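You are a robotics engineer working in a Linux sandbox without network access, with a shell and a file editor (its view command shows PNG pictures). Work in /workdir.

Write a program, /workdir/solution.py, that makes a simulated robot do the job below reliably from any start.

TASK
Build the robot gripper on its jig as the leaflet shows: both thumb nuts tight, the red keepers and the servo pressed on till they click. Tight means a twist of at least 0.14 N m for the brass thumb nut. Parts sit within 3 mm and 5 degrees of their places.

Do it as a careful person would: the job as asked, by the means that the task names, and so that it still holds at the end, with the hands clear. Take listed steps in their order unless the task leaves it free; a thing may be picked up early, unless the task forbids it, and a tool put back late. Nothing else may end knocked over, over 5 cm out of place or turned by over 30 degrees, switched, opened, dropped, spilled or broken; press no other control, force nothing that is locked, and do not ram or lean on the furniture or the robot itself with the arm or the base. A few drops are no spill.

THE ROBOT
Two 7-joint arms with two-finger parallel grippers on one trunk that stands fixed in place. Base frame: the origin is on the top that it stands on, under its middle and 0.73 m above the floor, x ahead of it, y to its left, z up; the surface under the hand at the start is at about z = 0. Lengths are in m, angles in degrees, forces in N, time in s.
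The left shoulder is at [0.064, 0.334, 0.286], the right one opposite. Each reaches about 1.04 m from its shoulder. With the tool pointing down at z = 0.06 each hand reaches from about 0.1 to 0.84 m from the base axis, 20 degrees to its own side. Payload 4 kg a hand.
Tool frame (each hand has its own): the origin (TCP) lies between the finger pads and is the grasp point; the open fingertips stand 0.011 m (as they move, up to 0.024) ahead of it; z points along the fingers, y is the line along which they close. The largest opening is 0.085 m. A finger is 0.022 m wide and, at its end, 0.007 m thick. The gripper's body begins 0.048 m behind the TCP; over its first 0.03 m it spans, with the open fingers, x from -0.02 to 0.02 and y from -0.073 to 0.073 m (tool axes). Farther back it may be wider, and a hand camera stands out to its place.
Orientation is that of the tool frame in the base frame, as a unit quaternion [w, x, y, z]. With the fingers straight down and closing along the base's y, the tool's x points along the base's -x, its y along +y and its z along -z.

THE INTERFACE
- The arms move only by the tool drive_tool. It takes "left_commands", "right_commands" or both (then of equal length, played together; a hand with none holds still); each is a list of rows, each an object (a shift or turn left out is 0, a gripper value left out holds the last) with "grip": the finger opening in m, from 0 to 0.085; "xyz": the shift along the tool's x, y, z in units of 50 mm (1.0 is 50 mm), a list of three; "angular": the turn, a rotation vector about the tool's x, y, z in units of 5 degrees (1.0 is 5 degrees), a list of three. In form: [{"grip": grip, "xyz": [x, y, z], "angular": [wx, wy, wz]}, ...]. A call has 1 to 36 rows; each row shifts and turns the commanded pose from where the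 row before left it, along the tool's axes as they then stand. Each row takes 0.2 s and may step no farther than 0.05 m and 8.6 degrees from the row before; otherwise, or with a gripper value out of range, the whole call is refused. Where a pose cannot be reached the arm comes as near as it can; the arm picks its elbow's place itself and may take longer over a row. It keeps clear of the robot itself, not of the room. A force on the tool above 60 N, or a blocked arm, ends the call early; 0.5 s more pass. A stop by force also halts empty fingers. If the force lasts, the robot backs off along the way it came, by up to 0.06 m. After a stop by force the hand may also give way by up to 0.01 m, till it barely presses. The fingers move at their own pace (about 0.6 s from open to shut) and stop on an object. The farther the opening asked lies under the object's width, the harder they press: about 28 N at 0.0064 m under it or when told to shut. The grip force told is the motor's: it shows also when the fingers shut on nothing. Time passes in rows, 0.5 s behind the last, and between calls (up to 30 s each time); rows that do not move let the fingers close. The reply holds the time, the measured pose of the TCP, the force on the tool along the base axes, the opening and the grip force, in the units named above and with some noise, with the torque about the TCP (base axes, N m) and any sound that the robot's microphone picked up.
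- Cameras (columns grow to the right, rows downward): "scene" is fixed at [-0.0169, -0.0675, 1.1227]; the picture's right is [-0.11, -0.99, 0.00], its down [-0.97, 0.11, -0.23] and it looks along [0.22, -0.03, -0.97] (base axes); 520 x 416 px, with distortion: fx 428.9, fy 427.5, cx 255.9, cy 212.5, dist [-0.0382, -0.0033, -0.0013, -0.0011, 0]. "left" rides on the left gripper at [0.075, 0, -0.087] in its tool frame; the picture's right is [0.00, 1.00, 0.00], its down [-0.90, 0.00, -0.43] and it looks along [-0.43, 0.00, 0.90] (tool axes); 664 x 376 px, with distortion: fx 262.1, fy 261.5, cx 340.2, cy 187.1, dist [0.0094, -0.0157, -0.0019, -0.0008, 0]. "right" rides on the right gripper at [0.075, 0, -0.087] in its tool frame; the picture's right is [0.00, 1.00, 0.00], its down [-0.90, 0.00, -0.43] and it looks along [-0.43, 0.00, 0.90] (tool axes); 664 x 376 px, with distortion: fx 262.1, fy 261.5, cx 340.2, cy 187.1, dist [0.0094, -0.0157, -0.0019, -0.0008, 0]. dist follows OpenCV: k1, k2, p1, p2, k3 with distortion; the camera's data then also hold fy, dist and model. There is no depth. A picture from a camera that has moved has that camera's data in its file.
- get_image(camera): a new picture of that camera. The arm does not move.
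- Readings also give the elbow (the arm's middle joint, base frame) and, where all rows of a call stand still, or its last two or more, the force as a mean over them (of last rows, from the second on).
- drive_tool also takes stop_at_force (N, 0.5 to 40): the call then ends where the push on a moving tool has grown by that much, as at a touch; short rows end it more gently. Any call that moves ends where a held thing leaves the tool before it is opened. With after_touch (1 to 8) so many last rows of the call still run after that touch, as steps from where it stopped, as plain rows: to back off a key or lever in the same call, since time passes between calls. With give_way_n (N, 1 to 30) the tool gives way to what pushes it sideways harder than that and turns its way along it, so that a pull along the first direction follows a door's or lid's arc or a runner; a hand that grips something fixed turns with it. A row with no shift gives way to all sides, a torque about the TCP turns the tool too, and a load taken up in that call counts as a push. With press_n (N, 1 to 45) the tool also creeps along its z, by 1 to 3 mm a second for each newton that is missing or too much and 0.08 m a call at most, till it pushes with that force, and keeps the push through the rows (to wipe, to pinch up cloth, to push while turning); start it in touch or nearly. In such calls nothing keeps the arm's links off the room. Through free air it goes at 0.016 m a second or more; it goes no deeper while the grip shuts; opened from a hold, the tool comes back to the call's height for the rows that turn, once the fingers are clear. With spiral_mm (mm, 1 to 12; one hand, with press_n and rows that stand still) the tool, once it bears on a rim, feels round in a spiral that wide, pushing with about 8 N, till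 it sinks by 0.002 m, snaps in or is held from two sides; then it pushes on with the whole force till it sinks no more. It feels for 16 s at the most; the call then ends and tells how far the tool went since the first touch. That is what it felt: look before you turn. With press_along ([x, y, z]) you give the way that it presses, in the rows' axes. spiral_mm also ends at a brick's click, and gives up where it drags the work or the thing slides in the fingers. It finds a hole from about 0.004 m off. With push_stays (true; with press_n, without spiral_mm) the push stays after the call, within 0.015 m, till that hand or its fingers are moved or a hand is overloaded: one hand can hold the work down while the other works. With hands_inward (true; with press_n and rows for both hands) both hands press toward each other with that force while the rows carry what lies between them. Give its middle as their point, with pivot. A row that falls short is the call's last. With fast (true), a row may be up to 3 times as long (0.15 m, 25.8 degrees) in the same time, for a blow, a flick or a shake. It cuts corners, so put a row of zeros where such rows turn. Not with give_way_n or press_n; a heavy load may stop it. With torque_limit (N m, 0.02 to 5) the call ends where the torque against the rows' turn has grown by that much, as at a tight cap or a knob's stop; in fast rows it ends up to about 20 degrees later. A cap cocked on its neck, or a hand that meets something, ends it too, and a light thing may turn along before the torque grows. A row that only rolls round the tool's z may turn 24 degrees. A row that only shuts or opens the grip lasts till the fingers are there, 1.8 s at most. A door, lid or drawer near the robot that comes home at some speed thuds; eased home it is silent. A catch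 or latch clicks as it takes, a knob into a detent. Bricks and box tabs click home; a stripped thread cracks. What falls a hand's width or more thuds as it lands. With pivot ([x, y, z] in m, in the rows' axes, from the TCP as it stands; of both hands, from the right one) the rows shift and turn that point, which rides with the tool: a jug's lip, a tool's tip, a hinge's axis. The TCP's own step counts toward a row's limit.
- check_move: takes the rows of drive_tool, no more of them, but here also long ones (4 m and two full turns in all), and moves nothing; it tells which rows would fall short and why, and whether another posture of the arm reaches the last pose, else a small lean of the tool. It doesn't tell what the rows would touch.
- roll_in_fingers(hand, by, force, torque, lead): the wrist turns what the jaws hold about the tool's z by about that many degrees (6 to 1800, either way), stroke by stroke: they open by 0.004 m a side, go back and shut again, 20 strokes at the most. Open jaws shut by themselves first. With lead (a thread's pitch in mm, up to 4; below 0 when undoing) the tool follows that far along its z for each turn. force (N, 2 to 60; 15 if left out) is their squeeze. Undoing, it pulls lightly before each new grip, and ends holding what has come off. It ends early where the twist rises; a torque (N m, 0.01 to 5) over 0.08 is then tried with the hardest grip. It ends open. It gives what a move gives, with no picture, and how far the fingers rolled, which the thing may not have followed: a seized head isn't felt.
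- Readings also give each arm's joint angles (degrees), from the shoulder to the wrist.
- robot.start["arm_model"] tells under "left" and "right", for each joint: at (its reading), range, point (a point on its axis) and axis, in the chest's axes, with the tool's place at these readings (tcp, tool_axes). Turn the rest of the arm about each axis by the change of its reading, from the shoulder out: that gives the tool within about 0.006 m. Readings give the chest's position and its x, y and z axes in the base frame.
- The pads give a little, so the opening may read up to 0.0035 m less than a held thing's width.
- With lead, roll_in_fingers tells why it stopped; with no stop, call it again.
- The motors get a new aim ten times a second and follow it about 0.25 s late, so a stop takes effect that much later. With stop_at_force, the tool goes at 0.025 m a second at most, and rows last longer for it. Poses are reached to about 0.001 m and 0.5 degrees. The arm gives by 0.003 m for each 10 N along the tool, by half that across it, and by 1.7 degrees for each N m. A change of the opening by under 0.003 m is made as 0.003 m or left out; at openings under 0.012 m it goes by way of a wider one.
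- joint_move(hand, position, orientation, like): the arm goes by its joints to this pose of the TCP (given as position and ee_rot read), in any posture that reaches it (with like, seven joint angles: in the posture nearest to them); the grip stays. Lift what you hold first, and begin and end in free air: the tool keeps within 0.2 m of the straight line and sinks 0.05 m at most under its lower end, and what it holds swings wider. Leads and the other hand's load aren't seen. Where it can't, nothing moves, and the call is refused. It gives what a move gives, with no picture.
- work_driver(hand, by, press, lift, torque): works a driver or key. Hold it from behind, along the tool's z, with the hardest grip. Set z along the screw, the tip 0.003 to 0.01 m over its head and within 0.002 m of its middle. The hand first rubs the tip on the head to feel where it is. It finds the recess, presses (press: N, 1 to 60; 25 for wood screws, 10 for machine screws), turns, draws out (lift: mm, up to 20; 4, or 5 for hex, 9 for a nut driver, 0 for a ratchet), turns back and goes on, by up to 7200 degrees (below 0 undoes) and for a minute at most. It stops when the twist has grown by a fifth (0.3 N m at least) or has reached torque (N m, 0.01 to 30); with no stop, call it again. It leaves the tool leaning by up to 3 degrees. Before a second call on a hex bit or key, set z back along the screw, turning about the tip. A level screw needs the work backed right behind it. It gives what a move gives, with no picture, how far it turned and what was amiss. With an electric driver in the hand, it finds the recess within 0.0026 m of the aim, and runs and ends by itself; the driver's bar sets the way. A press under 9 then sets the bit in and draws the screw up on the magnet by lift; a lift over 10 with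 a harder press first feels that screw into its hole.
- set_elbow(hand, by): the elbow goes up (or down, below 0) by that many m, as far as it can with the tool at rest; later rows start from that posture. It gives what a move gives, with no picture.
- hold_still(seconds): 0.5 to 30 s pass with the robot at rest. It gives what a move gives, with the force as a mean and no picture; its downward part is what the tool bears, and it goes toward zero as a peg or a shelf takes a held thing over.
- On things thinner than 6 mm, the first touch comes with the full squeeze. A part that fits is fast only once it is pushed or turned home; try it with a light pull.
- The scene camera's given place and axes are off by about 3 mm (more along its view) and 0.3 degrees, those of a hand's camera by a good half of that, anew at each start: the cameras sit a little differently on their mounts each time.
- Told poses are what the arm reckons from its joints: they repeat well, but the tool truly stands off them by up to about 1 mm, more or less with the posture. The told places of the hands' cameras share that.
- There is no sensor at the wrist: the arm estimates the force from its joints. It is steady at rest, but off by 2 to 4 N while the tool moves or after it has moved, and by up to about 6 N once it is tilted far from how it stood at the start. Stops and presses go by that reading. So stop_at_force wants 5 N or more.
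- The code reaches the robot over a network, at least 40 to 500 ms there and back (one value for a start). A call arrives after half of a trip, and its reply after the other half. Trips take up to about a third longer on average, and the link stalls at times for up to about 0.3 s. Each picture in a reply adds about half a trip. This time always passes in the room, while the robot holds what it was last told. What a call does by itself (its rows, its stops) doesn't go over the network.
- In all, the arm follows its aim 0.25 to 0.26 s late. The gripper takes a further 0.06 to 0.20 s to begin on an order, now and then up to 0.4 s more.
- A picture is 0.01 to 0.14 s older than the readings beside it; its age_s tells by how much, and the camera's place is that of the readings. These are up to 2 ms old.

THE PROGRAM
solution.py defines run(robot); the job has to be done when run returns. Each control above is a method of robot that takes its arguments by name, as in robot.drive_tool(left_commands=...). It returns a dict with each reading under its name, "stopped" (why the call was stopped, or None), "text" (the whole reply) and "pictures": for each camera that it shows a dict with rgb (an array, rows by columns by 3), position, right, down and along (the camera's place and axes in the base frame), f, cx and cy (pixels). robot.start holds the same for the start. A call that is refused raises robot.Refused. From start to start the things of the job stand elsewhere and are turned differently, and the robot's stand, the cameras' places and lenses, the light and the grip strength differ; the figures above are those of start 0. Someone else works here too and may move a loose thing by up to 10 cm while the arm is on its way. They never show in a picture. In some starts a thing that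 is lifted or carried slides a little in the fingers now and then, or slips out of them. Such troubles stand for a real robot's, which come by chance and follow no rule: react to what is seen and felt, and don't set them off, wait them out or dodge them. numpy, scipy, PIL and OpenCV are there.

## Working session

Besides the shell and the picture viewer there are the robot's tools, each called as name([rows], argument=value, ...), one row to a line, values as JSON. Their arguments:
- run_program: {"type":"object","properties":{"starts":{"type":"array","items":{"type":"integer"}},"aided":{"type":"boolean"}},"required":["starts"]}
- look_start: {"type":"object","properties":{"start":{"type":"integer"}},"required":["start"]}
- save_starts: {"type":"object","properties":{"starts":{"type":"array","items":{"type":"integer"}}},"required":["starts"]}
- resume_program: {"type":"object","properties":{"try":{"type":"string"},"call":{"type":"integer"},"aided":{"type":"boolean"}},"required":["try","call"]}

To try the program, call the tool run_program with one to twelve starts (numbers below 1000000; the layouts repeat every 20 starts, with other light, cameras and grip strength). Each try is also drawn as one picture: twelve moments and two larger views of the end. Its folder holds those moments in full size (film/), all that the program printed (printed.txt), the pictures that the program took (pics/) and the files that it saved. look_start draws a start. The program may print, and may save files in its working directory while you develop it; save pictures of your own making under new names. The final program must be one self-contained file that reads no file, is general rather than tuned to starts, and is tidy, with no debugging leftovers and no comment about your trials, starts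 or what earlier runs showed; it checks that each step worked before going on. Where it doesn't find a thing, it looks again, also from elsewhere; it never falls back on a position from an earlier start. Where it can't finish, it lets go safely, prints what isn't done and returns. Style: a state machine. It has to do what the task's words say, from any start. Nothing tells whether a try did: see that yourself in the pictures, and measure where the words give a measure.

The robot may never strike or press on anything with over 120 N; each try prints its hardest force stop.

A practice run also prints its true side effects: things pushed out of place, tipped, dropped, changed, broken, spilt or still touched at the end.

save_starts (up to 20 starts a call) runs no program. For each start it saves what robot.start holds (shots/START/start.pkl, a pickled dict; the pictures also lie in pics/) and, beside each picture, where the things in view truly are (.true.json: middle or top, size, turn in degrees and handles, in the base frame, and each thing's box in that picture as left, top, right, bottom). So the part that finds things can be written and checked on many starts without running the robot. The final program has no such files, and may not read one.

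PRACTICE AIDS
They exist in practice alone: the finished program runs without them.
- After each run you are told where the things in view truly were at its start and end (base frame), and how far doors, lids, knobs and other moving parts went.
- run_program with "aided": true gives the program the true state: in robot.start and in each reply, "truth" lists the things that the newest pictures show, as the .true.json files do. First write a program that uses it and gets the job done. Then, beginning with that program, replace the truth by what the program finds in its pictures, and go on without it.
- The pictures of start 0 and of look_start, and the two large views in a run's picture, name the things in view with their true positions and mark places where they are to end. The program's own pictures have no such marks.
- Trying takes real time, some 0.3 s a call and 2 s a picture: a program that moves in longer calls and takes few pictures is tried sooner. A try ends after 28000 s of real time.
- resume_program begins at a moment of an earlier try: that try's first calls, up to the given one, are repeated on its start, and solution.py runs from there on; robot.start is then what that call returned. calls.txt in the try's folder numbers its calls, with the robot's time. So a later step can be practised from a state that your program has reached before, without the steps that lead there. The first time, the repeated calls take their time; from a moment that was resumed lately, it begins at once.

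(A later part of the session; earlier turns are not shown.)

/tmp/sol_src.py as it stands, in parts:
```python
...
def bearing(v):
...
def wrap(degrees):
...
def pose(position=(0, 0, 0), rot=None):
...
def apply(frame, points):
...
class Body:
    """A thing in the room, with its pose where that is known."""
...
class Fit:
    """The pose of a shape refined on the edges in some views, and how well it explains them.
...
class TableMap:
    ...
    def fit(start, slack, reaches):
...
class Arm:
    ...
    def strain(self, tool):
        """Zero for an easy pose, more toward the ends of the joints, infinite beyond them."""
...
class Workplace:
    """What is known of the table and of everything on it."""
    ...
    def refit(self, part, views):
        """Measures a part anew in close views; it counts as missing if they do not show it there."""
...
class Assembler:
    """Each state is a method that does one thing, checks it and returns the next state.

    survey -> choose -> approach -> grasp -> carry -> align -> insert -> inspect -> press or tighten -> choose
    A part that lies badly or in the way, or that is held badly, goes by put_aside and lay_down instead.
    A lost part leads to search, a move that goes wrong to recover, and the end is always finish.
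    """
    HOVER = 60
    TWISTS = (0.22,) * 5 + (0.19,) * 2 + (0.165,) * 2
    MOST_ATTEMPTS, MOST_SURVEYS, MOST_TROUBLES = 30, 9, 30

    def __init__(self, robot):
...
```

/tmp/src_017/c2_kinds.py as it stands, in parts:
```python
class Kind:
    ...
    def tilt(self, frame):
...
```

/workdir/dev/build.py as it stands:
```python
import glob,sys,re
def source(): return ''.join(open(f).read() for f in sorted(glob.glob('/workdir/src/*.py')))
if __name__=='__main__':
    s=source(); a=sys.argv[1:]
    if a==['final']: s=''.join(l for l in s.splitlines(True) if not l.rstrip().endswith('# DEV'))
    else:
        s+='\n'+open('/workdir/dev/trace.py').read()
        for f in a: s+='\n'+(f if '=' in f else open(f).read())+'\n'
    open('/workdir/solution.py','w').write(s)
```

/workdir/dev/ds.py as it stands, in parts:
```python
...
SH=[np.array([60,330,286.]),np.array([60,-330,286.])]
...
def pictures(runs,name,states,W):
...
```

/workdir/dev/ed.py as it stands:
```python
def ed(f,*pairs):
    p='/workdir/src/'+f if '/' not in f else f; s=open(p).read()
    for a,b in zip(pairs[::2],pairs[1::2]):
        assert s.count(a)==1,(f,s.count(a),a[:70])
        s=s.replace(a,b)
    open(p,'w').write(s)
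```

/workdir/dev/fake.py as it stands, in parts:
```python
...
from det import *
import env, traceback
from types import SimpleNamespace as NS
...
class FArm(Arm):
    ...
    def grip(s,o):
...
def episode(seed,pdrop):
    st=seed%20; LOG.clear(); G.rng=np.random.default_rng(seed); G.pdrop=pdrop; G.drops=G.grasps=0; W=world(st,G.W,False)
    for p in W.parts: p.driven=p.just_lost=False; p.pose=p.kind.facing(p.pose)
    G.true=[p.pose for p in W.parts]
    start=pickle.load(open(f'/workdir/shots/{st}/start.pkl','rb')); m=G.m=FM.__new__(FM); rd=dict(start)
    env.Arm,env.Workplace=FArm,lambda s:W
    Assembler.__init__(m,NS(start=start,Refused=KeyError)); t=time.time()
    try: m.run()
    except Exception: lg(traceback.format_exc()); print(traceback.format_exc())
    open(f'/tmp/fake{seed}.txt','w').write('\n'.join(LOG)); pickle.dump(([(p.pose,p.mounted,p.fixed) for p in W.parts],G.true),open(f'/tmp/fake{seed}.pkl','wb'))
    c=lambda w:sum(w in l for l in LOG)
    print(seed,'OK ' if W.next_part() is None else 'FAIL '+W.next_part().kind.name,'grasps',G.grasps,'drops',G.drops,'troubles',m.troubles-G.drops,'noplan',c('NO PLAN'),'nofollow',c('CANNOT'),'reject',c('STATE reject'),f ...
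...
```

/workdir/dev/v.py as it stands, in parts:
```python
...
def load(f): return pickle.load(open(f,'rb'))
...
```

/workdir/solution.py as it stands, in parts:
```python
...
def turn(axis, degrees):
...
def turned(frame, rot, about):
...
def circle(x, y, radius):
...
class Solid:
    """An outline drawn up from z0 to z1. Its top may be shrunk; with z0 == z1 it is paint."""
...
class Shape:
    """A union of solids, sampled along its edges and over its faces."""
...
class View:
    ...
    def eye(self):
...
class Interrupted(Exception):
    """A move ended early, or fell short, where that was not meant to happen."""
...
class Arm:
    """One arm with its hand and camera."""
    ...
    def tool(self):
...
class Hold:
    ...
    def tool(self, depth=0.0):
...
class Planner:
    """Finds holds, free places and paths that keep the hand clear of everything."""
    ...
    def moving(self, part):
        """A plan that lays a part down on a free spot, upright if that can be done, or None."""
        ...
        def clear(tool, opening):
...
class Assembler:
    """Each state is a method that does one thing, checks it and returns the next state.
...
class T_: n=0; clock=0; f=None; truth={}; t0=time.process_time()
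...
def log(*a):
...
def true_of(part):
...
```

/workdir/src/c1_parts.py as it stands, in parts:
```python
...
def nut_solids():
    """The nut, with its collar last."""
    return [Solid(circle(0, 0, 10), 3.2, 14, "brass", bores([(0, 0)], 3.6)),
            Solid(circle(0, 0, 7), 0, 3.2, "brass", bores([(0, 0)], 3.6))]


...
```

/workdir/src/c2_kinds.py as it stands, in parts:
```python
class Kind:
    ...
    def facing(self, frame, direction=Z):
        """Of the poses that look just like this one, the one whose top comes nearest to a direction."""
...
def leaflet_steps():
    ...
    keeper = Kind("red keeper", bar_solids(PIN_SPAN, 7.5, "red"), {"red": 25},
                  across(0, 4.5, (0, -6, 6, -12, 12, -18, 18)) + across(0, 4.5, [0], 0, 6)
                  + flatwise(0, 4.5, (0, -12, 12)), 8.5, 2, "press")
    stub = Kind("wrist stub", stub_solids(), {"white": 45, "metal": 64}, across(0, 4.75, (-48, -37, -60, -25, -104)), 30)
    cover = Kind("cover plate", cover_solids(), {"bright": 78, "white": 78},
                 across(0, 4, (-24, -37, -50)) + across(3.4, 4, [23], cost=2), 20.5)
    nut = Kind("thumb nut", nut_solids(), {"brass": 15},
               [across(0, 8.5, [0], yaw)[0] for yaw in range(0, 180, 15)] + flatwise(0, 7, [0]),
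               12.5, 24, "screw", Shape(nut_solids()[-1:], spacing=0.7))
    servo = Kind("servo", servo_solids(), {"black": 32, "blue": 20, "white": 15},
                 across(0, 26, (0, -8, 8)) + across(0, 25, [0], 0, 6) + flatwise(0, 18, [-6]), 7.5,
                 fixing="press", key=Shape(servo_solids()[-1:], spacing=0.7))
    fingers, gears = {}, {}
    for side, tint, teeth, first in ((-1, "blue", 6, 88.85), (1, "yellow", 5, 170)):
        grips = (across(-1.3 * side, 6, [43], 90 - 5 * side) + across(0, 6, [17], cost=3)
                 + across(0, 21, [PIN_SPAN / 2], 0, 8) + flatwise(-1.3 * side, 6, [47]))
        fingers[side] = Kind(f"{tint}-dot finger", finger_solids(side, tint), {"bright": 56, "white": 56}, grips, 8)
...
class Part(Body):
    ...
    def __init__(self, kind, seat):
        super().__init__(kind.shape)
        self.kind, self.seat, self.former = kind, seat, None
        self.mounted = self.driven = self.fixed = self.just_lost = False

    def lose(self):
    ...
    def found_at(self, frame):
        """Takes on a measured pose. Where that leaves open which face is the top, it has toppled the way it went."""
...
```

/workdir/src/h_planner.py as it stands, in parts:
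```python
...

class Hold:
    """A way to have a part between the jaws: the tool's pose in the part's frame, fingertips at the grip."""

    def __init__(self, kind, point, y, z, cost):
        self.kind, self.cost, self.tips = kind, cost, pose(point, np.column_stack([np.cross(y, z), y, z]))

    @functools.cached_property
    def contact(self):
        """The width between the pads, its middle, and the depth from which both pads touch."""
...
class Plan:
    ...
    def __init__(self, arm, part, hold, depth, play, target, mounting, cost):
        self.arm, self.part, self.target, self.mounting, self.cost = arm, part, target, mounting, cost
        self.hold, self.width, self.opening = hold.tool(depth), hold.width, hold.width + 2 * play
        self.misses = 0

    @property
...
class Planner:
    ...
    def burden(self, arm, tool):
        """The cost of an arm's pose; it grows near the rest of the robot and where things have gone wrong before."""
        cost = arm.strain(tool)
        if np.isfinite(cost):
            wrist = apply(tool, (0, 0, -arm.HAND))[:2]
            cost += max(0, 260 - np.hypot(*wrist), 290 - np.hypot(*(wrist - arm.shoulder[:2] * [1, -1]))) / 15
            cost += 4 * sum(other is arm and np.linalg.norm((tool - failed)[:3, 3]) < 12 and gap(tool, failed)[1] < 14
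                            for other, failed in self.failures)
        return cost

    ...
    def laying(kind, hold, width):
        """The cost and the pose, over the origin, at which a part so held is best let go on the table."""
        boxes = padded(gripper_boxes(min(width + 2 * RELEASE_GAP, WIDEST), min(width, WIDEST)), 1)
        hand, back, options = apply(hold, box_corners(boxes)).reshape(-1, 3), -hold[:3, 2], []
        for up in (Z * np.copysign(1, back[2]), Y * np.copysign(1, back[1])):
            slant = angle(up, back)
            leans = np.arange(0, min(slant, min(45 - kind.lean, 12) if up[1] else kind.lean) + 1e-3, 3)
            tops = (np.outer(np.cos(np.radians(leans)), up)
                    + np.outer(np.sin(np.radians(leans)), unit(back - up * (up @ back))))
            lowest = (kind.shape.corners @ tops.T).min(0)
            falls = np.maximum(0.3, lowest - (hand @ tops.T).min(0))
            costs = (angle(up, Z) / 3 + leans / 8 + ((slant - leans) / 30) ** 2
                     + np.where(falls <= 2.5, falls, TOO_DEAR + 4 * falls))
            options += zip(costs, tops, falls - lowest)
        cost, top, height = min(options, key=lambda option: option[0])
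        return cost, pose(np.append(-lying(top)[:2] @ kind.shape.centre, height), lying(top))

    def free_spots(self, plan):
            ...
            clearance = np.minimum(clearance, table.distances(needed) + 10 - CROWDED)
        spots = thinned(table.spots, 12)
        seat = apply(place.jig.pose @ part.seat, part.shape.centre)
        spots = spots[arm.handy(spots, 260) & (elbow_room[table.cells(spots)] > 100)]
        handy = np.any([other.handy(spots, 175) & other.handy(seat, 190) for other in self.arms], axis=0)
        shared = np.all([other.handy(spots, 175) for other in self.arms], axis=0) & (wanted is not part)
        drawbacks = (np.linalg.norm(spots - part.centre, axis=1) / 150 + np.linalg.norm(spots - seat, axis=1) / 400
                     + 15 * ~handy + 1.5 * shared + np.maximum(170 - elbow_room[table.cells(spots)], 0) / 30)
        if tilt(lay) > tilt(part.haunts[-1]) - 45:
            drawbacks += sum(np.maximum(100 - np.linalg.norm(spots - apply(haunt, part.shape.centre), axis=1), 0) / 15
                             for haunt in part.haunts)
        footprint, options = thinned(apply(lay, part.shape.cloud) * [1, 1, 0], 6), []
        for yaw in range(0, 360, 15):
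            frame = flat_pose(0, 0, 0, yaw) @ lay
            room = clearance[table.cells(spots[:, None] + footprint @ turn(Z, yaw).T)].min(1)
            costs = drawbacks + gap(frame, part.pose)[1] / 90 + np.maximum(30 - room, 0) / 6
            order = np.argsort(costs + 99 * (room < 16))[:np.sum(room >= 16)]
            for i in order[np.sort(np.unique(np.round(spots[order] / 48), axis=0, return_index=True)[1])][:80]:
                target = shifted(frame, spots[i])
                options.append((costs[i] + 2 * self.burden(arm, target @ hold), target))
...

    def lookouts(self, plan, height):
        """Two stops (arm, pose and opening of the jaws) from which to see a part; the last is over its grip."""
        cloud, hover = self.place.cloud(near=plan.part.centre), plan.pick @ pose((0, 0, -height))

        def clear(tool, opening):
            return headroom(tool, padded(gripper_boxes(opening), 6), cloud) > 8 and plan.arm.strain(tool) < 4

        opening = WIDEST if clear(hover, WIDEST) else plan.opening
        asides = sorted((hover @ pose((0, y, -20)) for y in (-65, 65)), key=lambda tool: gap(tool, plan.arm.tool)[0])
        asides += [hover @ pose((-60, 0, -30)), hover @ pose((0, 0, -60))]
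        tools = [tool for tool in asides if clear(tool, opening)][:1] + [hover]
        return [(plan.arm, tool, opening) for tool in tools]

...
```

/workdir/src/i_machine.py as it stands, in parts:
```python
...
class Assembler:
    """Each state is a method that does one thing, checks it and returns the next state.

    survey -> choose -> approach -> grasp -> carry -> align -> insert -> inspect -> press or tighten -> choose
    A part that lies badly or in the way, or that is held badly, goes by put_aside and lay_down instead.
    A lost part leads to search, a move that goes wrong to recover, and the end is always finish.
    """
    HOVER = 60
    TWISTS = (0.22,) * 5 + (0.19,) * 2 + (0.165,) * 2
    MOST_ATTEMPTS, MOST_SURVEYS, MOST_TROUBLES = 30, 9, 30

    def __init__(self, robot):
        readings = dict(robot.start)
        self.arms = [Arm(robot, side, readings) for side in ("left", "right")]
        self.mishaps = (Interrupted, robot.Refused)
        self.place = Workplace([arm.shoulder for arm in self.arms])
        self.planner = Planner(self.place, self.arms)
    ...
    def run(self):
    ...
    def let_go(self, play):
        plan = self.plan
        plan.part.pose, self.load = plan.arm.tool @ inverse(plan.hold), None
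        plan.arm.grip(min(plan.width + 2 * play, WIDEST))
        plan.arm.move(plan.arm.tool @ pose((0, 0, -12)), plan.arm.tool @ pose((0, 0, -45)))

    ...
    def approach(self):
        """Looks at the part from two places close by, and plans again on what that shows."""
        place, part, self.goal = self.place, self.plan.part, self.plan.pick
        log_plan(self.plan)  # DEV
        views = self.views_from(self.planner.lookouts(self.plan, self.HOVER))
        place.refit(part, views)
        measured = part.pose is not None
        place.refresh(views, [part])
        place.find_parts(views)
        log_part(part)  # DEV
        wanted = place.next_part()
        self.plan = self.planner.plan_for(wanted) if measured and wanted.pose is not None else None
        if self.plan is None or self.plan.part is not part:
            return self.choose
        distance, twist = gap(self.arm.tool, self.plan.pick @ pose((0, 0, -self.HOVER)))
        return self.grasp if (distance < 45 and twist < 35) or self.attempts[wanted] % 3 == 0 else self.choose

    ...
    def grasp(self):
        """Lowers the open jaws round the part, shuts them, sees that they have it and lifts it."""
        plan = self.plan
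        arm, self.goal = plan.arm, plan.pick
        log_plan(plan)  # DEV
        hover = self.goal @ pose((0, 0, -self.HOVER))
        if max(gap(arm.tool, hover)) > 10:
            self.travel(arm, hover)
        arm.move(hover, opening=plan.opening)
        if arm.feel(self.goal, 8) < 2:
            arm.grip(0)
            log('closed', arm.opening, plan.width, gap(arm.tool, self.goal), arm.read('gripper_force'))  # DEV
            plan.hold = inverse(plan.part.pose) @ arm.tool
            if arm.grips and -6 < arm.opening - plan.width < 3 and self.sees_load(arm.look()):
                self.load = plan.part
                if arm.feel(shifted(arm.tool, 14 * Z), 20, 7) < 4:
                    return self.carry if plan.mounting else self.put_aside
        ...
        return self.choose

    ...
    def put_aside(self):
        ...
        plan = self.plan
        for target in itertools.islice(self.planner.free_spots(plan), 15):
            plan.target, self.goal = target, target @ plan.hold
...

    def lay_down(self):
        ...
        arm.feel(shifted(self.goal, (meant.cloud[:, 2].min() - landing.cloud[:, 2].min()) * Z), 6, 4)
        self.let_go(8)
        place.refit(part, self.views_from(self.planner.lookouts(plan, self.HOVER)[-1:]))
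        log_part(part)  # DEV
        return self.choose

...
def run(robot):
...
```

```bash
cd /workdir/dev; python3 - <<'E'
from ed import ed
ed('h_planner.py','''        if tilt(lay) > tilt(part.haunts[-1]) - 45:
            drawbacks += sum(np.maximum(100 - np.linalg.norm(spots - apply(haunt, part.shape.centre), axis=1), 0) / 15
                             for haunt in part.haunts)
''','''        for left in part.places_left + [plan.origin] * (tilt(lay) > tilt(plan.origin) - 45):
            drawbacks += np.maximum(100 - np.linalg.norm(spots - apply(left, part.shape.centre), axis=1), 0) / 15
''','''        self.misses = 0
''','''        self.origin, self.misses = part.pose, 0
''')
ed('c2_kinds.py','self.kind, self.seat, self.former = kind, seat, None','self.kind, self.seat, self.former, self.places_left = kind, seat, None, []')
ed('i_machine.py','for target in itertools.islice','for _, target in itertools.islice','''        self.let_go(8)
''','''        self.let_go(8)
        part.places_left.append(plan.origin)
''')
ed('/workdir/dev/fake.py','p.driven=p.just_lost=False;','p.driven=p.just_lost=False; p.places_left=[];','    try: m.run()','    signal.alarm(240)\n    try: m.run()','import env, traceback','import env, traceback, signal\ndef h_(*a): raise TimeoutError\nsignal.signal(signal.SIGALRM,h_)','print(traceback.format_exc())','print(traceback.format_exc()[-300:])')
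E
cat > fk.sh <<'E'
# sh fk.sh PDROP first last
cd /workdir/dev; timeout ${4:-560} python3 - $1 $(seq $2 2 $3) < fake.py > /tmp/o0 2>&1 & timeout ${4:-560} python3 - $1 $(seq $(($2+1)) 2 $3) < fake.py > /tmp/o1 2>&1; wait; cat /tmp/o0 /tmp/o1 | grep -v ^models
E
cat > fl.sh <<'E'
grep -v "^STATE\|^closed\|^short\|room\|^PRINT\|^pressed\|^rolled" /tmp/fake$1.txt | awk '{k=$1 $2 $3 $4 $5; if(k==p && $1=="plan"){l=$0; next} if(l)print l; l=$0; p=k} END{print l}' | tail -${2:-14} | cut -c1-150
E
sh fk.sh 0.15 20 39
```

```text
20 OK  grasps 22 drops 2 troubles 1 noplan 0 nofollow 0 reject 0 42s
22 OK  grasps 16 drops 1 troubles 0 noplan 0 nofollow 0 reject 0 29s
24 OK  grasps 20 drops 0 troubles 0 noplan 0 nofollow 0 reject 0 65s
26 OK  grasps 19 drops 1 troubles 0 noplan 0 nofollow 0 reject 0 36s
28 OK  grasps 23 drops 6 troubles 0 noplan 0 nofollow 0 reject 0 57s
30 OK  grasps 37 drops 7 troubles 0 noplan 0 nofollow 0 reject 0 118s
32 OK  grasps 17 drops 0 troubles 0 noplan 0 nofollow 0 reject 0 35s
34 OK  grasps 19 drops 3 troubles 0 noplan 0 nofollow 0 reject 0 30s
36 OK  grasps 17 drops 1 troubles 0 noplan 0 nofollow 0 reject 0 20s
38 OK  grasps 31 drops 8 troubles 0 noplan 0 nofollow 0 reject 1 68s
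21 OK  grasps 26 drops 4 troubles 0 noplan 0 nofollow 0 reject 0 77s
23 OK  grasps 27 drops 6 troubles 0 noplan 0 nofollow 0 reject 1 64s
25 OK  grasps 25 drops 1 troubles 5 noplan 0 nofollow 72 reject 0 105s
27 OK  grasps 25 drops 3 troubles 0 noplan 0 nofollow 0 reject 1 67s
29 OK  grasps 22 drops 3 troubles 0 noplan 0 nofollow 0 reject 0 52s
31 OK  grasps 18 drops 1 troubles 0 noplan 0 nofollow 0 reject 0 23s
33 OK  grasps 20 drops 2 troubles 0 noplan 0 nofollow 0 reject 0 46s
35 OK  grasps 19 drops 3 troubles 0 noplan 0 nofollow 0 reject 0 36s
37 OK  grasps 25 drops 5 troubles 0 noplan 0 nofollow 0 reject 0 43s
```

```bash
cd /workdir/dev; sh fl.sh 25 200 | uniq -c | grep -B3 -A3 "CANNOT" | head -30; echo; sh fl.sh 23 200 | grep -A8 "DROP red" | head -30; echo; sh fl.sh 30 200 | head -50; tail -3 /tmp/o1; ls /tmp/fake39*
```

```text
      1 plan orange link right mount cost 3.2 [ 381. -334.    8.] t0>0 [ 0.  0. -1.] to [291.  -5.  25.]
      1 plan orange link left move cost 41.2 [ 288. -295.   11.] t80>90 [-0.17  0.99  0.  ] to [ 188. -112.    7.]
      1 plan orange link right move cost 21.7 [ 512. -473.    6.] t90>27 [-0.    0.77 -0.64] to [ 512. -472.    8.]
      4 CANNOT FOLLOW
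      1 plan orange link right move cost 21.2 [ 512. -473.    6.] t90>27 [-0.    0.77 -0.64] to [ 512. -472.    8.]
      4 CANNOT FOLLOW
      1 TROUBLE the arm finds no way there
      1 plan orange link right move cost 25.2 [ 512. -473.    6.] t90>27 [-0.    0.77 -0.64] to [ 512. -472.    8.]
      4 CANNOT FOLLOW
      1 plan orange link right move cost 25.2 [ 512. -473.    6.] t90>27 [-0.    0.77 -0.64] to [ 512. -472.    8.]
      4 CANNOT FOLLOW
      1 plan orange link right move cost 25.2 [ 512. -473.    6.] t90>27 [-0.    0.77 -0.64] to [ 512. -472.    8.]
      4 CANNOT FOLLOW
      1 plan orange link right move cost 25.2 [ 512. -472.    6.] t90>27 [-0.    0.77 -0.64] to [ 512. -472.    8.]
      4 CANNOT FOLLOW
      1 TROUBLE the arm finds no way there
      1 plan orange link right move cost 29.2 [ 512. -472.    6.] t90>27 [-0.    0.77 -0.64] to [ 512. -472.    8.]
      4 CANNOT FOLLOW
      1 plan orange link right move cost 29.2 [ 512. -472.    6.] t90>27 [-0.    0.77 -0.64] to [ 512. -472.    8.]
      4 CANNOT FOLLOW
      1 plan orange link right move cost 29.2 [ 512. -472.    6.] t90>27 [-0.    0.77 -0.64] to [ 512. -472.    8.]
      4 CANNOT FOLLOW
      1 plan orange link right move cost 29.2 [ 512. -472.    6.] t90>27 [-0.    0.77 -0.64] to [ 512. -472.    8.]
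      4 CANNOT FOLLOW
      1 TROUBLE the arm finds no way there
      1 plan orange link right move cost 33.2 [ 512. -472.    6.] t90>27 [-0.    0.77 -0.64] to [ 512. -472.    8.]
      4 CANNOT FOLLOW
      1 plan orange link right move cost 33.2 [ 512. -472.    6.] t90>27 [-0.    0.77 -0.64] to [ 512. -472.    8.]
      4 CANNOT FOLLOW
      1 plan orange link right move cost 33.2 [ 512. -472.    6.] t90>27 [-0.    0.77 -0.64] to [ 512. -472.    8.]

DROP red keeper [ 384. -372.   23.] jig [322. 116.  15.] 180
TROUBLE left the tool
plan red keeper right mount cost 0.2 [ 385. -372.   23.] t0>0 [ 0.  0. -1.] to [ 322. -104.   34.]
plan red keeper right move cost 50.3 [ 322. -105.   35.] t180>93 [-0.   -0.5   0.87] to [416.   8.   8.]
DROP red keeper [385. -81.   8.] jig [ 31. 115.  -0.] 90
TROUBLE left the tool
plan red keeper left move cost 23.0 [384. -82.   8.] t90>24 [ 0.    0.98 -0.17] to [416.   8.   7.]
plan red keeper left mount cost 0.6 [417.   8.   5.] t0>0 [ 0.  0. -1.] to [ 322. -104.   34.]
plan cover plate left mount cost 0.7 [512. 284.   8.] t0>0 [ 0.  0. -1.] to [273. -40.  37.]
plan thumb nut right mount cost 0.3 [ 386. -367.   11.] t0>0 [ 0.  0. -1.] to [270.  20.  45.]
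plan thumb nut right move cost 10.7 [ 273. -632.   10.] t90>9 [ 0.   -0.77 -0.64] to [ 464. -652.    8.]
plan thumb nut right mount cost 1.9 [ 464. -652.    7.] t0>0 [ 0.  0. -1.] to [270. -26.  45.]
plan servo left mount cost 11.1 [  43. -146.   20.] t7>0 [-0.17  0.   -0.98] to [276. -62.  54.]

plan wrist stub right move cost 6.3 [284. 160.  19.] t6>0 [ 0.25 -0.   -0.97] to [ 512. -232.   12.]
plan servo right move cost 4.6 [255.  69.  27.] t6>0 [-0.1   0.   -0.99] to [404. 224.  20.]
plan cover plate right move cost 9.8 [208. 251.  18.] t5>3 [ 0.42  0.   -0.91] to [416.  92.  12.]
plan palm plate left move cost 19.4 [246. 469.  33.] t0>0 [ 0.17 -0.   -0.98] to [272. 680.  21.]
plan palm plate left mount cost 3.5 [272. 680.  21.] t0>0 [-0.17  0.   -0.98] to [271. 160.  29.]
plan blue-dot finger left move cost 4.4 [483. 492.  18.] t3>0 [-0.04 -0.   -1.  ] to [524. 584.  15.]
plan blue-dot finger left mount cost 12.4 [483. 492.  18.] t3>0 [-0.17  0.   -0.98] to [230.  69.  23.]
plan yellow-dot finger left move cost 27.2 [140. 632.  13.] t90>21 [ 0. -1. -0.] to [116. 632.  18.]
plan yellow-dot finger left mount cost 2.2 [116. 632.  15.] t0>0 [ 0.  0. -1.] to [312.  69.  23.]
DROP yellow-dot finger [186. 599.  19.] jig [-449.  -84.   11.] 0
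TROUBLE left the tool
plan yellow-dot finger left mount cost 2.7 [186. 599.  19.] t0>0 [ 0.  0. -1.] to [312.  69.  23.]
plan orange link left move cost 13.7 [ 282. -193.    8.] t11>0 [-0.   -0.19 -0.98] to [ 476. -208.    5.]
plan orange link right mount cost 0.7 [ 476. -208.    5.] t0>0 [ 0.  0. -1.] to [242.  97.  25.]
plan orange link right move cost 42.1 [ 242. -204.   10.] t90>90 [-0.    0.98  0.17] to [ 368. -376.    7.]
DROP orange link [ 331. -334.    5.] jig [485.  59.  -3.] 0
TROUBLE left the tool
plan orange link right move cost 64.7 [ 524. -328.    4.] t180>180 [-0.  0.  1.] to [ 572. -232.    5.]
DROP orange link [ 573. -236.    6.] jig [387. 302.  -2.] 90
TROUBLE left the tool
plan orange link right move cost 21.7 [ 573. -236.    6.] t90>27 [ 0.    0.77 -0.64] to [ 524. -328.    8.]
plan orange link right mount cost 0.6 [ 524. -328.    5.] t0>0 [ 0.  0. -1.] to [300.  97.  25.]
plan blue gear arm right mount cost 5.7 [313. -74.  17.] t0>0 [ 0.  0. -1.] to [241. 126.  25.]
DROP blue gear arm [264. 136.  39.] jig [15. -6. 31.] 0
TROUBLE left the tool
plan blue gear arm left mount cost 5.8 [264. 136.  39.] t0>0 [ 0.17 -0.   -0.98] to [241. 126.  25.]
plan yellow gear arm right mount cost 11.7 [ 342. -189.   16.] t23>0 [-0.17  0.   -0.98] to [301. 126.  28.]
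DROP yellow gear arm [369. 185.   8.] jig [-34.  99.   0.] 180
TROUBLE left the tool
plan yellow gear arm left mount cost 2.6 [428. 680.   8.] t0>0 [ 0.  0. -1.] to [301. 126.  28.]
DROP yellow gear arm [403. 217.  47.] jig [-67. 132.  39.] 0
TROUBLE left the tool
plan yellow gear arm left mount cost 3.3 [402. 217.  47.] t0>0 [ 0.  0. -1.] to [301. 126.  28.]
plan wrist stub right mount cost 4.8 [ 512. -233.   11.] t0>0 [-0.17  0.   -0.98] to [271. 224.  25.]
plan red keeper left mount cost 5.2 [ 271. -275.   17.] t0>0 [ 0.  0. -1.] to [323.  97.  34.]
plan cover plate left mount cost 3.6 [416.  93.   8.] t0>0 [-0.17  0.   -0.98] to [274. 160.  37.]
plan thumb nut right move cost 6.6 [ 213. -321.    7.] t0>0 [-0.25  0.43 -0.87] to [ 368. -352.    7.]
plan thumb nut right mount cost 8.2 [ 368. -352.    7.] t0>0 [ 0.  0. -1.] to [271. 220.  45.]
plan thumb nut left mount cost 2.8 [ 481. -139.    7.] t0>0 [ 0.  0. -1.] to [271. 174.  45.]
DROP thumb nut [494. -91.   7.] jig [242. 222.  -1.] 0
TROUBLE left the tool
plan thumb nut left mount cost 2.8 [494. -91.   7.] t0>0 [ 0.  0. -1.] to [271. 174.  45.]
plan servo left mount cost 1.4 [404. 224.  20.] t0>0 [ 0.  0. -1.] to [277. 138.  54.]
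33 OK  grasps 20 drops 2 troubles 0 noplan 0 nofollow 0 reject 0 46s
35 OK  grasps 19 drops 3 troubles 0 noplan 0 nofollow 0 reject 0 36s
37 OK  grasps 25 drops 5 troubles 0 noplan 0 nofollow 0 reject 0 43sls: cannot access '/tmp/fake39*': No such file or directory
```

```bash
cd /workdir/dev; python3 - <<'E'
from ed import ed
ed('h_planner.py','''        cost = arm.strain(tool)
        if np.isfinite(cost):
            wrist''','''        cost = arm.strain(tool) / 2
        if np.isfinite(cost):
            cost += arm.strain(backed(tool)) / 2
            wrist''',
'''    def lookouts(self, plan, height):''','''    def lookouts(self, plan):''','plan.pick @ pose((0, 0, -height))','backed(plan.pick)',
'hover @ pose((0, 0, -60))]','backed(hover)]',
'''class Hold:''','''def backed(tool, by=60):
    """A pose drawn back along the fingers; the hand comes and goes that way."""
    return tool @ pose((0, 0, -by))


class Hold:''')
ed('i_machine.py','    HOVER = 60\n','','lookouts(self.plan, self.HOVER)','lookouts(self.plan)','lookouts(plan, self.HOVER)','lookouts(plan)',
'self.plan.pick @ pose((0, 0, -self.HOVER))','backed(self.plan.pick)','self.goal @ pose((0, 0, -self.HOVER))','backed(self.goal)',
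'plan.arm.tool @ pose((0, 0, -12)), plan.arm.tool @ pose((0, 0, -45))','backed(plan.arm.tool, 12), backed(plan.arm.tool, 45)')
E
cat ds.py | head -30; ls /workdir/shots; python3 - <<'E'
import pickle
for s in range(20):
    d=pickle.load(open(f'/workdir/shots/{s}/start.pkl','rb')); print(s,d['left_position'],d['right_position'],end=' | ')
E
```

```text
"dataset of close views with truth"
from rv import *
SH=[np.array([60,330,286.]),np.array([60,-330,286.])]
exec([l for l in open('trace.py') if l.startswith('TRUE=')][0])
def pictures(runs,name,states,W):
    for run in runs:
        R=Run(run); cur=None; L={}
        for l in R.lines:
            w=l.split()
            if len(w)>3 and w[2]=='plan': L[int(w[0])]=name in l
        for n in R.pics:
            k=[i for i in L if i<n]
            if k and L[max(k)] and R.state(n) in states:
                R.world(n,W); v=R.view(n); v.name=run[-2:]+':'+v.name; v.state=R.state(n); v.n=n; v.R=R
                T=[t for t in v.truth or [] if t['name']==TRUE.get(name,name)]
                v.t=min(T,key=lambda t:np.linalg.norm(1000*np.array(t['centre'])-v.tool[:3,3])) if T else None
                yield v
0
1
10
11
12
13
14
15
16
17
18
19
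2
3
4
5
6
7
8
9
0 [0.3756, -0.0185, 0.3465] [0.4122, -0.5212, 0.3041] | 1 [0.3759, 0.02, 0.2542] [0.4622, -0.5119, 0.2793] | 2 [0.5373, -0.081, 0.315] [0.4061, -0.5681, 0.308] | 3 [0.4518, -0.0869, 0.2727] [0.3879, -0.4604, 0.3183] | 4 [0.4522, 0.0835, 0.3047] [0.4722, -0.4228, 0.33] | 5 [0.5436, -0.0012, 0.3155] [0.4893, -0.5737, 0.2806] | 6 [0.4786, 0.257, 0.3285] [0.5071, -0.1955, 0.249] | 7 [0.5381, -0.0722, 0.3003] [0.4334, -0.4527, 0.2388] | 8 [0.3759, -0.0082, 0.3463] [0.4538, -0.4677, 0.3118] | 9 [0.4724, 0.2683, 0.2472] [0.4351, -0.1483, 0.3333] | 10 [0.4582, 0.0422, 0.2509] [0.446, -0.403, 0.2832] | 11 [0.5361, 0.0872, 0.3035] [0.5332, -0.4481, 0.2613] | 12 [0.5419, 0.0442, 0.291] [0.4375, -0.5132, 0.2902] | 13 [0.3687, 0.0738, 0.3366] [0.5194, -0.4808, 0.2608] | 14 [0.3765, -0.0059, 0.2592] [0.4514, -0.626, 0.3107] | 15 [0.4513, 0.088, 0.2924] [0.3796, -0.2599, 0.3474] | 16 [0.5434, -0.0047, 0.2826] [0.4995, -0.3803, 0.317] | 17 [0.5373, -0.0821, 0.2939] [0.4063, -0.4964, 0.3365] | 18 [0.3755, -0.0141, 0.2694] [0.4783, -0.5807, 0.2798] | 19 [0.5436, -0.0019, 0.2877] [0.4306, -0.3318, 0.2455] | 
```

```bash
cd /workdir/dev; cat > kt.py <<'E'
from ds import *
import env
W=Workplace(SH); name=sys.argv[1].replace('_',' '); K0=env.keyed
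def spy(kind,fit):
    s=[]
    for fr in (fit.pose,fit.pose@kind.reversal):
        k=Fit(kind.key,fr,fit.views,[*fit.others,Body(kind.shape,fr)],(.5,.5,.5,.01,.01,.01),reaches=[2]); s.append(f't{tilt(fr):.0f} e{k.edges:.2f} L{k.length:.0f}')
    spy.s=s; return K0(kind,fit)
env.keyed=spy
for run in sys.argv[2:]:
    vs=[]
    for v in pictures([run],name,('approach',),W):
        vs=[u for u in vs if v.n-u.n<5]+[v]
        if len(vs)==2 and v.t:
            c=1000*np.array(v.t['centre']); P=[p for p in W.parts if p.kind.name==name and p.pose is not None]
            if not P: continue
            p=min(P,key=lambda p:np.linalg.norm(p.centre-c)); spy.s=''; W.refit(p,vs); vs=[]
            print(run[4:],v.n,'true',v.t['tilt'],*(['lost'] if p.pose is None else ['est',round(tilt(p.pose)),'dyaw',round(wrap(bearing(p.pose[:3,0])-v.t['yaw'])) if 'servo' in name else '',round(p.score,2),np.round(c-p.centre,1)]),*spy.s,flush=True)
E
R="016_start13 016_start0 016_start1 016_start17 $(cd ../runs; ls -d 017*)"; python3 - thumb_nut $R < kt.py > /tmp/o0 2>&1 & python3 - servo $R < kt.py > /tmp/o1 2>&1; wait; cat /tmp/o0 /tmp/o1
```

```text
start13 424 true 0 est 0 dyaw  0.73 [-0.3  0.5 -0. ] t27 e0.80 L44 t153 e0.33 L158
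start13 450 true 0 est 0 dyaw  0.63 [-0.3 -0.2 -0. ] t1 e0.42 L28 t179 e0.40 L142
start13 456 true 0 est 0 dyaw  0.79 [ 0.1  0.2 -0. ] t0 e0.27 L5 t180 e0.28 L159
start13 502 true 0 est 0 dyaw  0.53 [ 0.5 -0.6 -0. ] t20 e0.57 L33 t160 e0.31 L153
start13 508 true 0 est 0 dyaw  0.58 [ 0.5  0.1 -0. ] t1 e0.15 L28 t179 e0.33 L143
start0 67 true 0 est 0 dyaw  0.81 [ 0.2 -0.1 -0. ] t1 e0.33 L7 t179 e0.29 L158
start0 110 true 0 est 0 dyaw  0.78 [-0.8 -0.3 -0. ] t11 e0.51 L37 t169 e0.46 L152
start0 477 true 0 est 0 dyaw  0.83 [-0.7  0.4 -0. ] t2 e0.17 L5 t178 e0.28 L159
start0 525 true 0 est 0 dyaw  0.63 [ 0.  -0.3 -0. ] t23 e0.65 L41 t157 e0.34 L169
start1 115 true 0 est 0 dyaw  0.78 [-0.5 -1.2 -0. ] t2 e0.27 L13 t178 e0.32 L159
start1 434 true 0 est 0 dyaw  0.76 [-1.1  1.3 -0. ] t1 e0.23 L8 t179 e0.28 L161
start1 482 true 0 est 0 dyaw  0.59 [ 0.6 -1.3 -0. ] t22 e0.65 L41 t158 e0.33 L167
start17 469 true 0 est 0 dyaw  0.81 [-0.4 -1.  -0. ] t1 e0.23 L7 t179 e0.30 L158
start17 518 true 0 est 0 dyaw  0.59 [-0.7  0.3 -0. ] t22 e0.65 L41 t158 e0.33 L166
start16 361 true 0 est 0 dyaw  0.67 [-0.8  0.9 -0. ] t2 e0.35 L10 t178 e0.31 L162
start16 415 true 0 est 0 dyaw  0.75 [-0.6  0.  -0. ] t1 e0.23 L10 t179 e0.33 L159
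start18 424 true 40 est 41 dyaw  0.62 [ 0.1 -0.7 -1.4] t41 e0.14 L12 t139 e0.34 L160
start18 471 true 0 est 0 dyaw  0.71 [-1.2 -2.8 -0. ] t1 e0.23 L11 t179 e0.28 L154
start18 495 true 0 est 0 dyaw  0.62 [ 0.3 -1.7 -0. ] t2 e0.18 L13 t178 e0.32 L153
start19 447 true 0 est 0 dyaw  0.78 [ 0.9  0.  -0. ] t0 e0.45 L8 t180 e0.29 L153
start19 494 true 0 est 0 dyaw  0.72 [-0.8  0.3 -0. ] t3 e0.19 L14 t177 e0.34 L153
start2 95 true 0 est 0 dyaw  0.75 [-0.5 -0.4 -0. ] t2 e0.12 L11 t178 e0.29 L158
start2 371 true 0 est 0 dyaw  0.74 [-1.1  1.1 -0. ] t1 e0.31 L8 t179 e0.28 L163
start2 415 true 0 est 0 dyaw  0.77 [-1.7 -0.2 -0. ] t1 e0.28 L8 t179 e0.31 L159
start3 47 true 20 est 17 dyaw  0.7 [1.  0.6 0.9] t17 e0.00 L0 t163 e0.31 L145
start4 117 true 0 est 0 dyaw  0.6 [ 1.3 -0.7 -0. ] t23 e0.64 L43 t157 e0.33 L173
start4 416 true 0 est 0 dyaw  0.76 [-0.6 -1.8 -0. ] t2 e0.28 L9 t178 e0.31 L162
start4 462 true 0 est 0 dyaw  0.54 [ 0.4 -1.2 -0. ] t2 e0.16 L25 t178 e0.31 L144
start4 468 true 0 est 0 dyaw  0.62 [ 0.1 -0.8 -0. ] t24 e0.66 L43 t156 e0.30 L172
start5 437 true 0 est 0 dyaw  0.75 [ 0.2 -0.4 -0. ] t1 e0.35 L6 t179 e0.26 L159
start5 485 true 0 est 0 dyaw  0.58 [ 1.2  1.3 -0. ] t0 e0.40 L40 t180 e0.33 L131
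start5 507 true 0 est 0 dyaw  0.56 [-0.6 -0.6 -0. ] t21 e0.56 L38 t159 e0.31 L154
start6 111 true 0 est 0 dyaw  0.85 [-0.   0.6 -0. ] t0 e0.30 L8 t180 e0.29 L160
start6 460 true 0 est 0 dyaw  0.55 [ 0.1  1.5 -0. ] t23 e0.66 L38 t157 e0.29 L161
start6 506 true 0 est 0 dyaw  0.53 [ 0.8  0.9 -0. ] t178 e0.32 L154 t2 e0.12 L11
start7 67 true 0 est 0 dyaw  0.89 [-0.2  0.3 -0. ] t0 e0.23 L7 t180 e0.28 L158
start7 442 true 0 est 0 dyaw  0.76 [ 0.6  1.  -0. ] t1 e0.30 L7 t179 e0.28 L161
start7 488 true 0 est 0 dyaw  0.6 [ 0.6  1.7 -0. ] t1 e0.37 L27 t179 e0.35 L140
start9 52 true 21 est 24 dyaw  0.81 [ 0.8 -3.   1.2] t24 e0.65 L42 t156 e0.34 L175
start9 58 true 21 est 26 dyaw  0.82 [ 1.4 -3.   1.8] t26 e0.66 L43 t154 e0.34 L178
start9 385 true 0 est 0 dyaw  0.56 [ 1.2 -0.7 -0. ] t22 e0.64 L39 t158 e0.31 L166
start9 431 true 0 est 0 dyaw  0.57 [ 0.5 -0.7 -0. ] t20 e0.58 L35 t160 e0.33 L152
start13 556 true 7 est 7 dyaw 180 0.71 [0.4 1.1 1. ] t7 e0.63 L34 t7 e0.20 L69
start0 568 true 7 est 8 dyaw 180 0.73 [-0.9  1.5  0.3] t8 e0.00 L0 t8 e0.30 L68
start0 588 true 7 est 8 dyaw 180 0.77 [ 0.   2.4 -0.2] t8 e0.76 L27 t8 e0.13 L63
start1 530 true 7 est 7 dyaw -180 0.74 [ 0.6  0.8 -0.1] t7 e0.71 L33 t7 e0.32 L68
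start17 564 true 7 est 7 dyaw 179 0.59 [-1.4  0.   0.1] t7 e0.13 L71 t7 e0.55 L24
start17 595 true 7 est 7 dyaw -180 0.57 [-0.6  0.6  0.3] t7 e0.01 L38 t7 e0.61 L66
start17 686 true 7 est 6 dyaw 180 0.66 [-0.7  0.2  0.2] t6 e0.07 L34 t6 e0.43 L70
start17 743 true 7 est 6 dyaw 180 0.65 [-0.3  1.   0.1] t6 e0.10 L34 t6 e0.52 L69
start17 824 true 7 est 7 dyaw 180 0.64 [ 0.1  0.  -0.2] t7 e0.05 L34 t7 e0.45 L70
start17 903 true 7 est 7 dyaw 180 0.65 [-0.   0.3 -0.4] t7 e0.08 L34 t7 e0.56 L70
start17 934 true 7 est 6 dyaw 180 0.64 [ 0.1  0.1 -0.1] t6 e0.08 L34 t6 e0.55 L69
start17 1026 true 7 est 7 dyaw 180 0.64 [0.2 0.3 0.1] t7 e0.07 L34 t7 e0.62 L69
start10 67 true 7 est 7 dyaw -180 0.62 [-1.4  0.4  0.2] t7 e0.72 L32 t7 e0.09 L69
start16 464 true 98 est 98 dyaw 180 0.64 [-2.4 -0.3 -0.1] t98 e0.51 L48 t98 e0.13 L48
start16 484 true 7 est 4 dyaw -180 0.48 [ 0.7 -1.6 -0. ] t4 e0.23 L65 t4 e0.52 L33
start18 543 true 7 est 7 dyaw 180 0.7 [ 0.2  0.9 -0.1] t7 e0.71 L33 t7 e0.17 L68
start19 542 true 7 est 7 dyaw 180 0.73 [ 0.3  0.9 -1.1] t7 e0.71 L37 t7 e0.16 L62
start2 459 true 7 est 7 dyaw 180 0.69 [-0.9 -0.1 -0.3] t7 e0.67 L34 t7 e0.20 L68
start4 47 true 7 est 7 dyaw 180 0.67 [ 0.7 -1.4  0.4] t7 e0.58 L64 t7 e0.01 L38
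start4 510 true 7 est 15 dyaw 179 0.42 [ 3.2 -2.7 -0.9] t15 e0.21 L38 t15 e0.59 L66
start5 47 true 7 est 6 dyaw -180 0.6 [-0.1  1.1 -0.2] t6 e0.56 L65 t6 e0.00 L37
start5 553 true 7 est 7 dyaw -180 0.62 [ 0.3  0.  -0.6] t7 e0.65 L33 t7 e0.17 L68
start7 538 true 7 est 7 dyaw -180 0.76 [ 1.  -1.4  1.3] t7 e0.71 L67 t7 e0.03 L33
start9 479 true 90 est 90 dyaw -179 0.66 [ 0.3 -2.8  0.1] t90 e0.33 L44 t90 e0.22 L56
start9 499 true 7 est 7 dyaw 180 0.71 [ 0.7 -1.2 -0.3] t7 e0.70 L66 t7 e0.02 L40
```

```bash
cd /workdir/dev; cat > t_flip.py <<'E'
LEFT={(376,-18):'keeper',(536,87):'keeper',(542,44):'nutmount',(376,-6):'nut',(451,88):'gear',(376,-8):'nut drop',(376,20):'drop',(369,74):'drop',(537,-82):'drop',(452,-87):'gear drop',(479,257):'drop'}
GOAL_UP=[Z]; _run=run
def run(robot):
    p=1000*np.array(robot.start['left_position'][:2]); k=min(LEFT,key=lambda k:np.linalg.norm(p-k)); sc=LEFT[k] if np.linalg.norm(p-k)<0.9 else ''
    log('STATE','scenario',sc,p)
    todo=[8]*('keeper' in sc)+[11]*('nut' in sc)+[5]*('gear' in sc); pf=Planner.plan_for; tries=[0]
    def plan_for(s,part):
        if todo:
            q=s.place.parts[todo[0]]; tries[0]+=1; T_.m.attempts.clear()
            if q.pose is not None and tries[0]<24:
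                t=true_of(q)
                if not (t and t[0]=='true-est' and np.linalg.norm(t[1])<10 and t[3]>150):
                    GOAL_UP[0]=-Z; pl=s.moving(q)
                    if pl: return pl
                else:
                    log('FLIPPED',q.kind.name,tilt(q.pose))
                    if 'keeper' in sc: q.pose=q.kind.facing(q.pose)
                    if 'nutmount' in sc:
                        fa=q.found_at; flip=turned(np.eye(4),turn(X,180),q.shape.centre); q.found_at=lambda f:fa(f@flip if f[2,2]<-.5 else f); q.found_at(q.pose); q.kind.key=None; Assembler.TWISTS=(.22,)*5; Assembler.MOST_ATTEMPTS=8
                    if sc in('nut','gear'): q.lose()
            todo.pop()
        GOAL_UP[0]=Z; return pf(s,part)
    Planner.plan_for=plan_for
    if 'drop' in sc:
        mv=Arm.move; n=[0]; rng=np.random.default_rng()
        def move(s,*path,step=49,opening=None):
            m=T_.m
            if step==25 and not todo and n[0]<5 and rng.random()<0.22 and len(path)>2:
                n[0]+=1; mv(s,*path[:rng.integers(1,len(path))],step=step); log('TESTDROP',m.load.kind.name,s.tool[:3,3]); s.grip(min(85,s.opening+5)); s.grip(0); raise Interrupted('test drop')
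            mv(s,*path,step=step,opening=opening)
        Arm.move=move
    _run(robot)
E
python3 - <<'E'
from ed import ed
ed('c2_kinds.py','Shape(nut_solids()[-1:], spacing=0.7)','Shape([Solid(circle(0, 0, 7), 0, 3.2, "brass")], spacing=0.7)')
ed('c1_parts.py','''    """The nut, with its collar last."""
''','')
E
python3 build.py t_flip.py; sed -i 's|angle(up, Z) / 3|angle(up, GOAL_UP[0]) / 3|' ../solution.py; grep -c GOAL_UP ../solution.py; sh fk.sh 0.15 39 42
```

```text
4
39 OK  grasps 17 drops 0 troubles 0 noplan 0 nofollow 0 reject 0 40s
41 OK  grasps 25 drops 4 troubles 0 noplan 0 nofollow 0 reject 0 63s
40 OK  grasps 26 drops 4 troubles 0 noplan 0 nofollow 0 reject 1 69s
~~~~~^^^^^^^^^^^^^^^^^^^^^^^^^^^^^^^^^^^^^^^^^^^^^^^^
  File "/tmp/sol_src.py", line 353, in headroom
    x, y, z = apply(inverse(tool), cloud).T
                    ~~~~~~~^^^^^^
  File "/tmp/sol_src.py", line 74, in inverse
    def inverse(frame):
    
  File "<stdin>", line 4, in h_
TimeoutError

42 FAIL thumb nut grasps 21 drops 5 troubles 0 noplan 15 nofollow 0 reject 1 240s
```

```bash
cd /workdir/dev; sh fl.sh 42 60 | uniq | grep -B4 -m1 "NO PLAN"
```

```text
TROUBLE left the tool
plan thumb nut right mount cost 0.2 [ 330. -100.   15.] t0>0 [ 0.  0. -1.] to [321.  70.  45.]
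DROP thumb nut [335. -75.  15.] jig [75. 14.  7.] 180
TROUBLE left the tool
NO PLAN thumb nut
```

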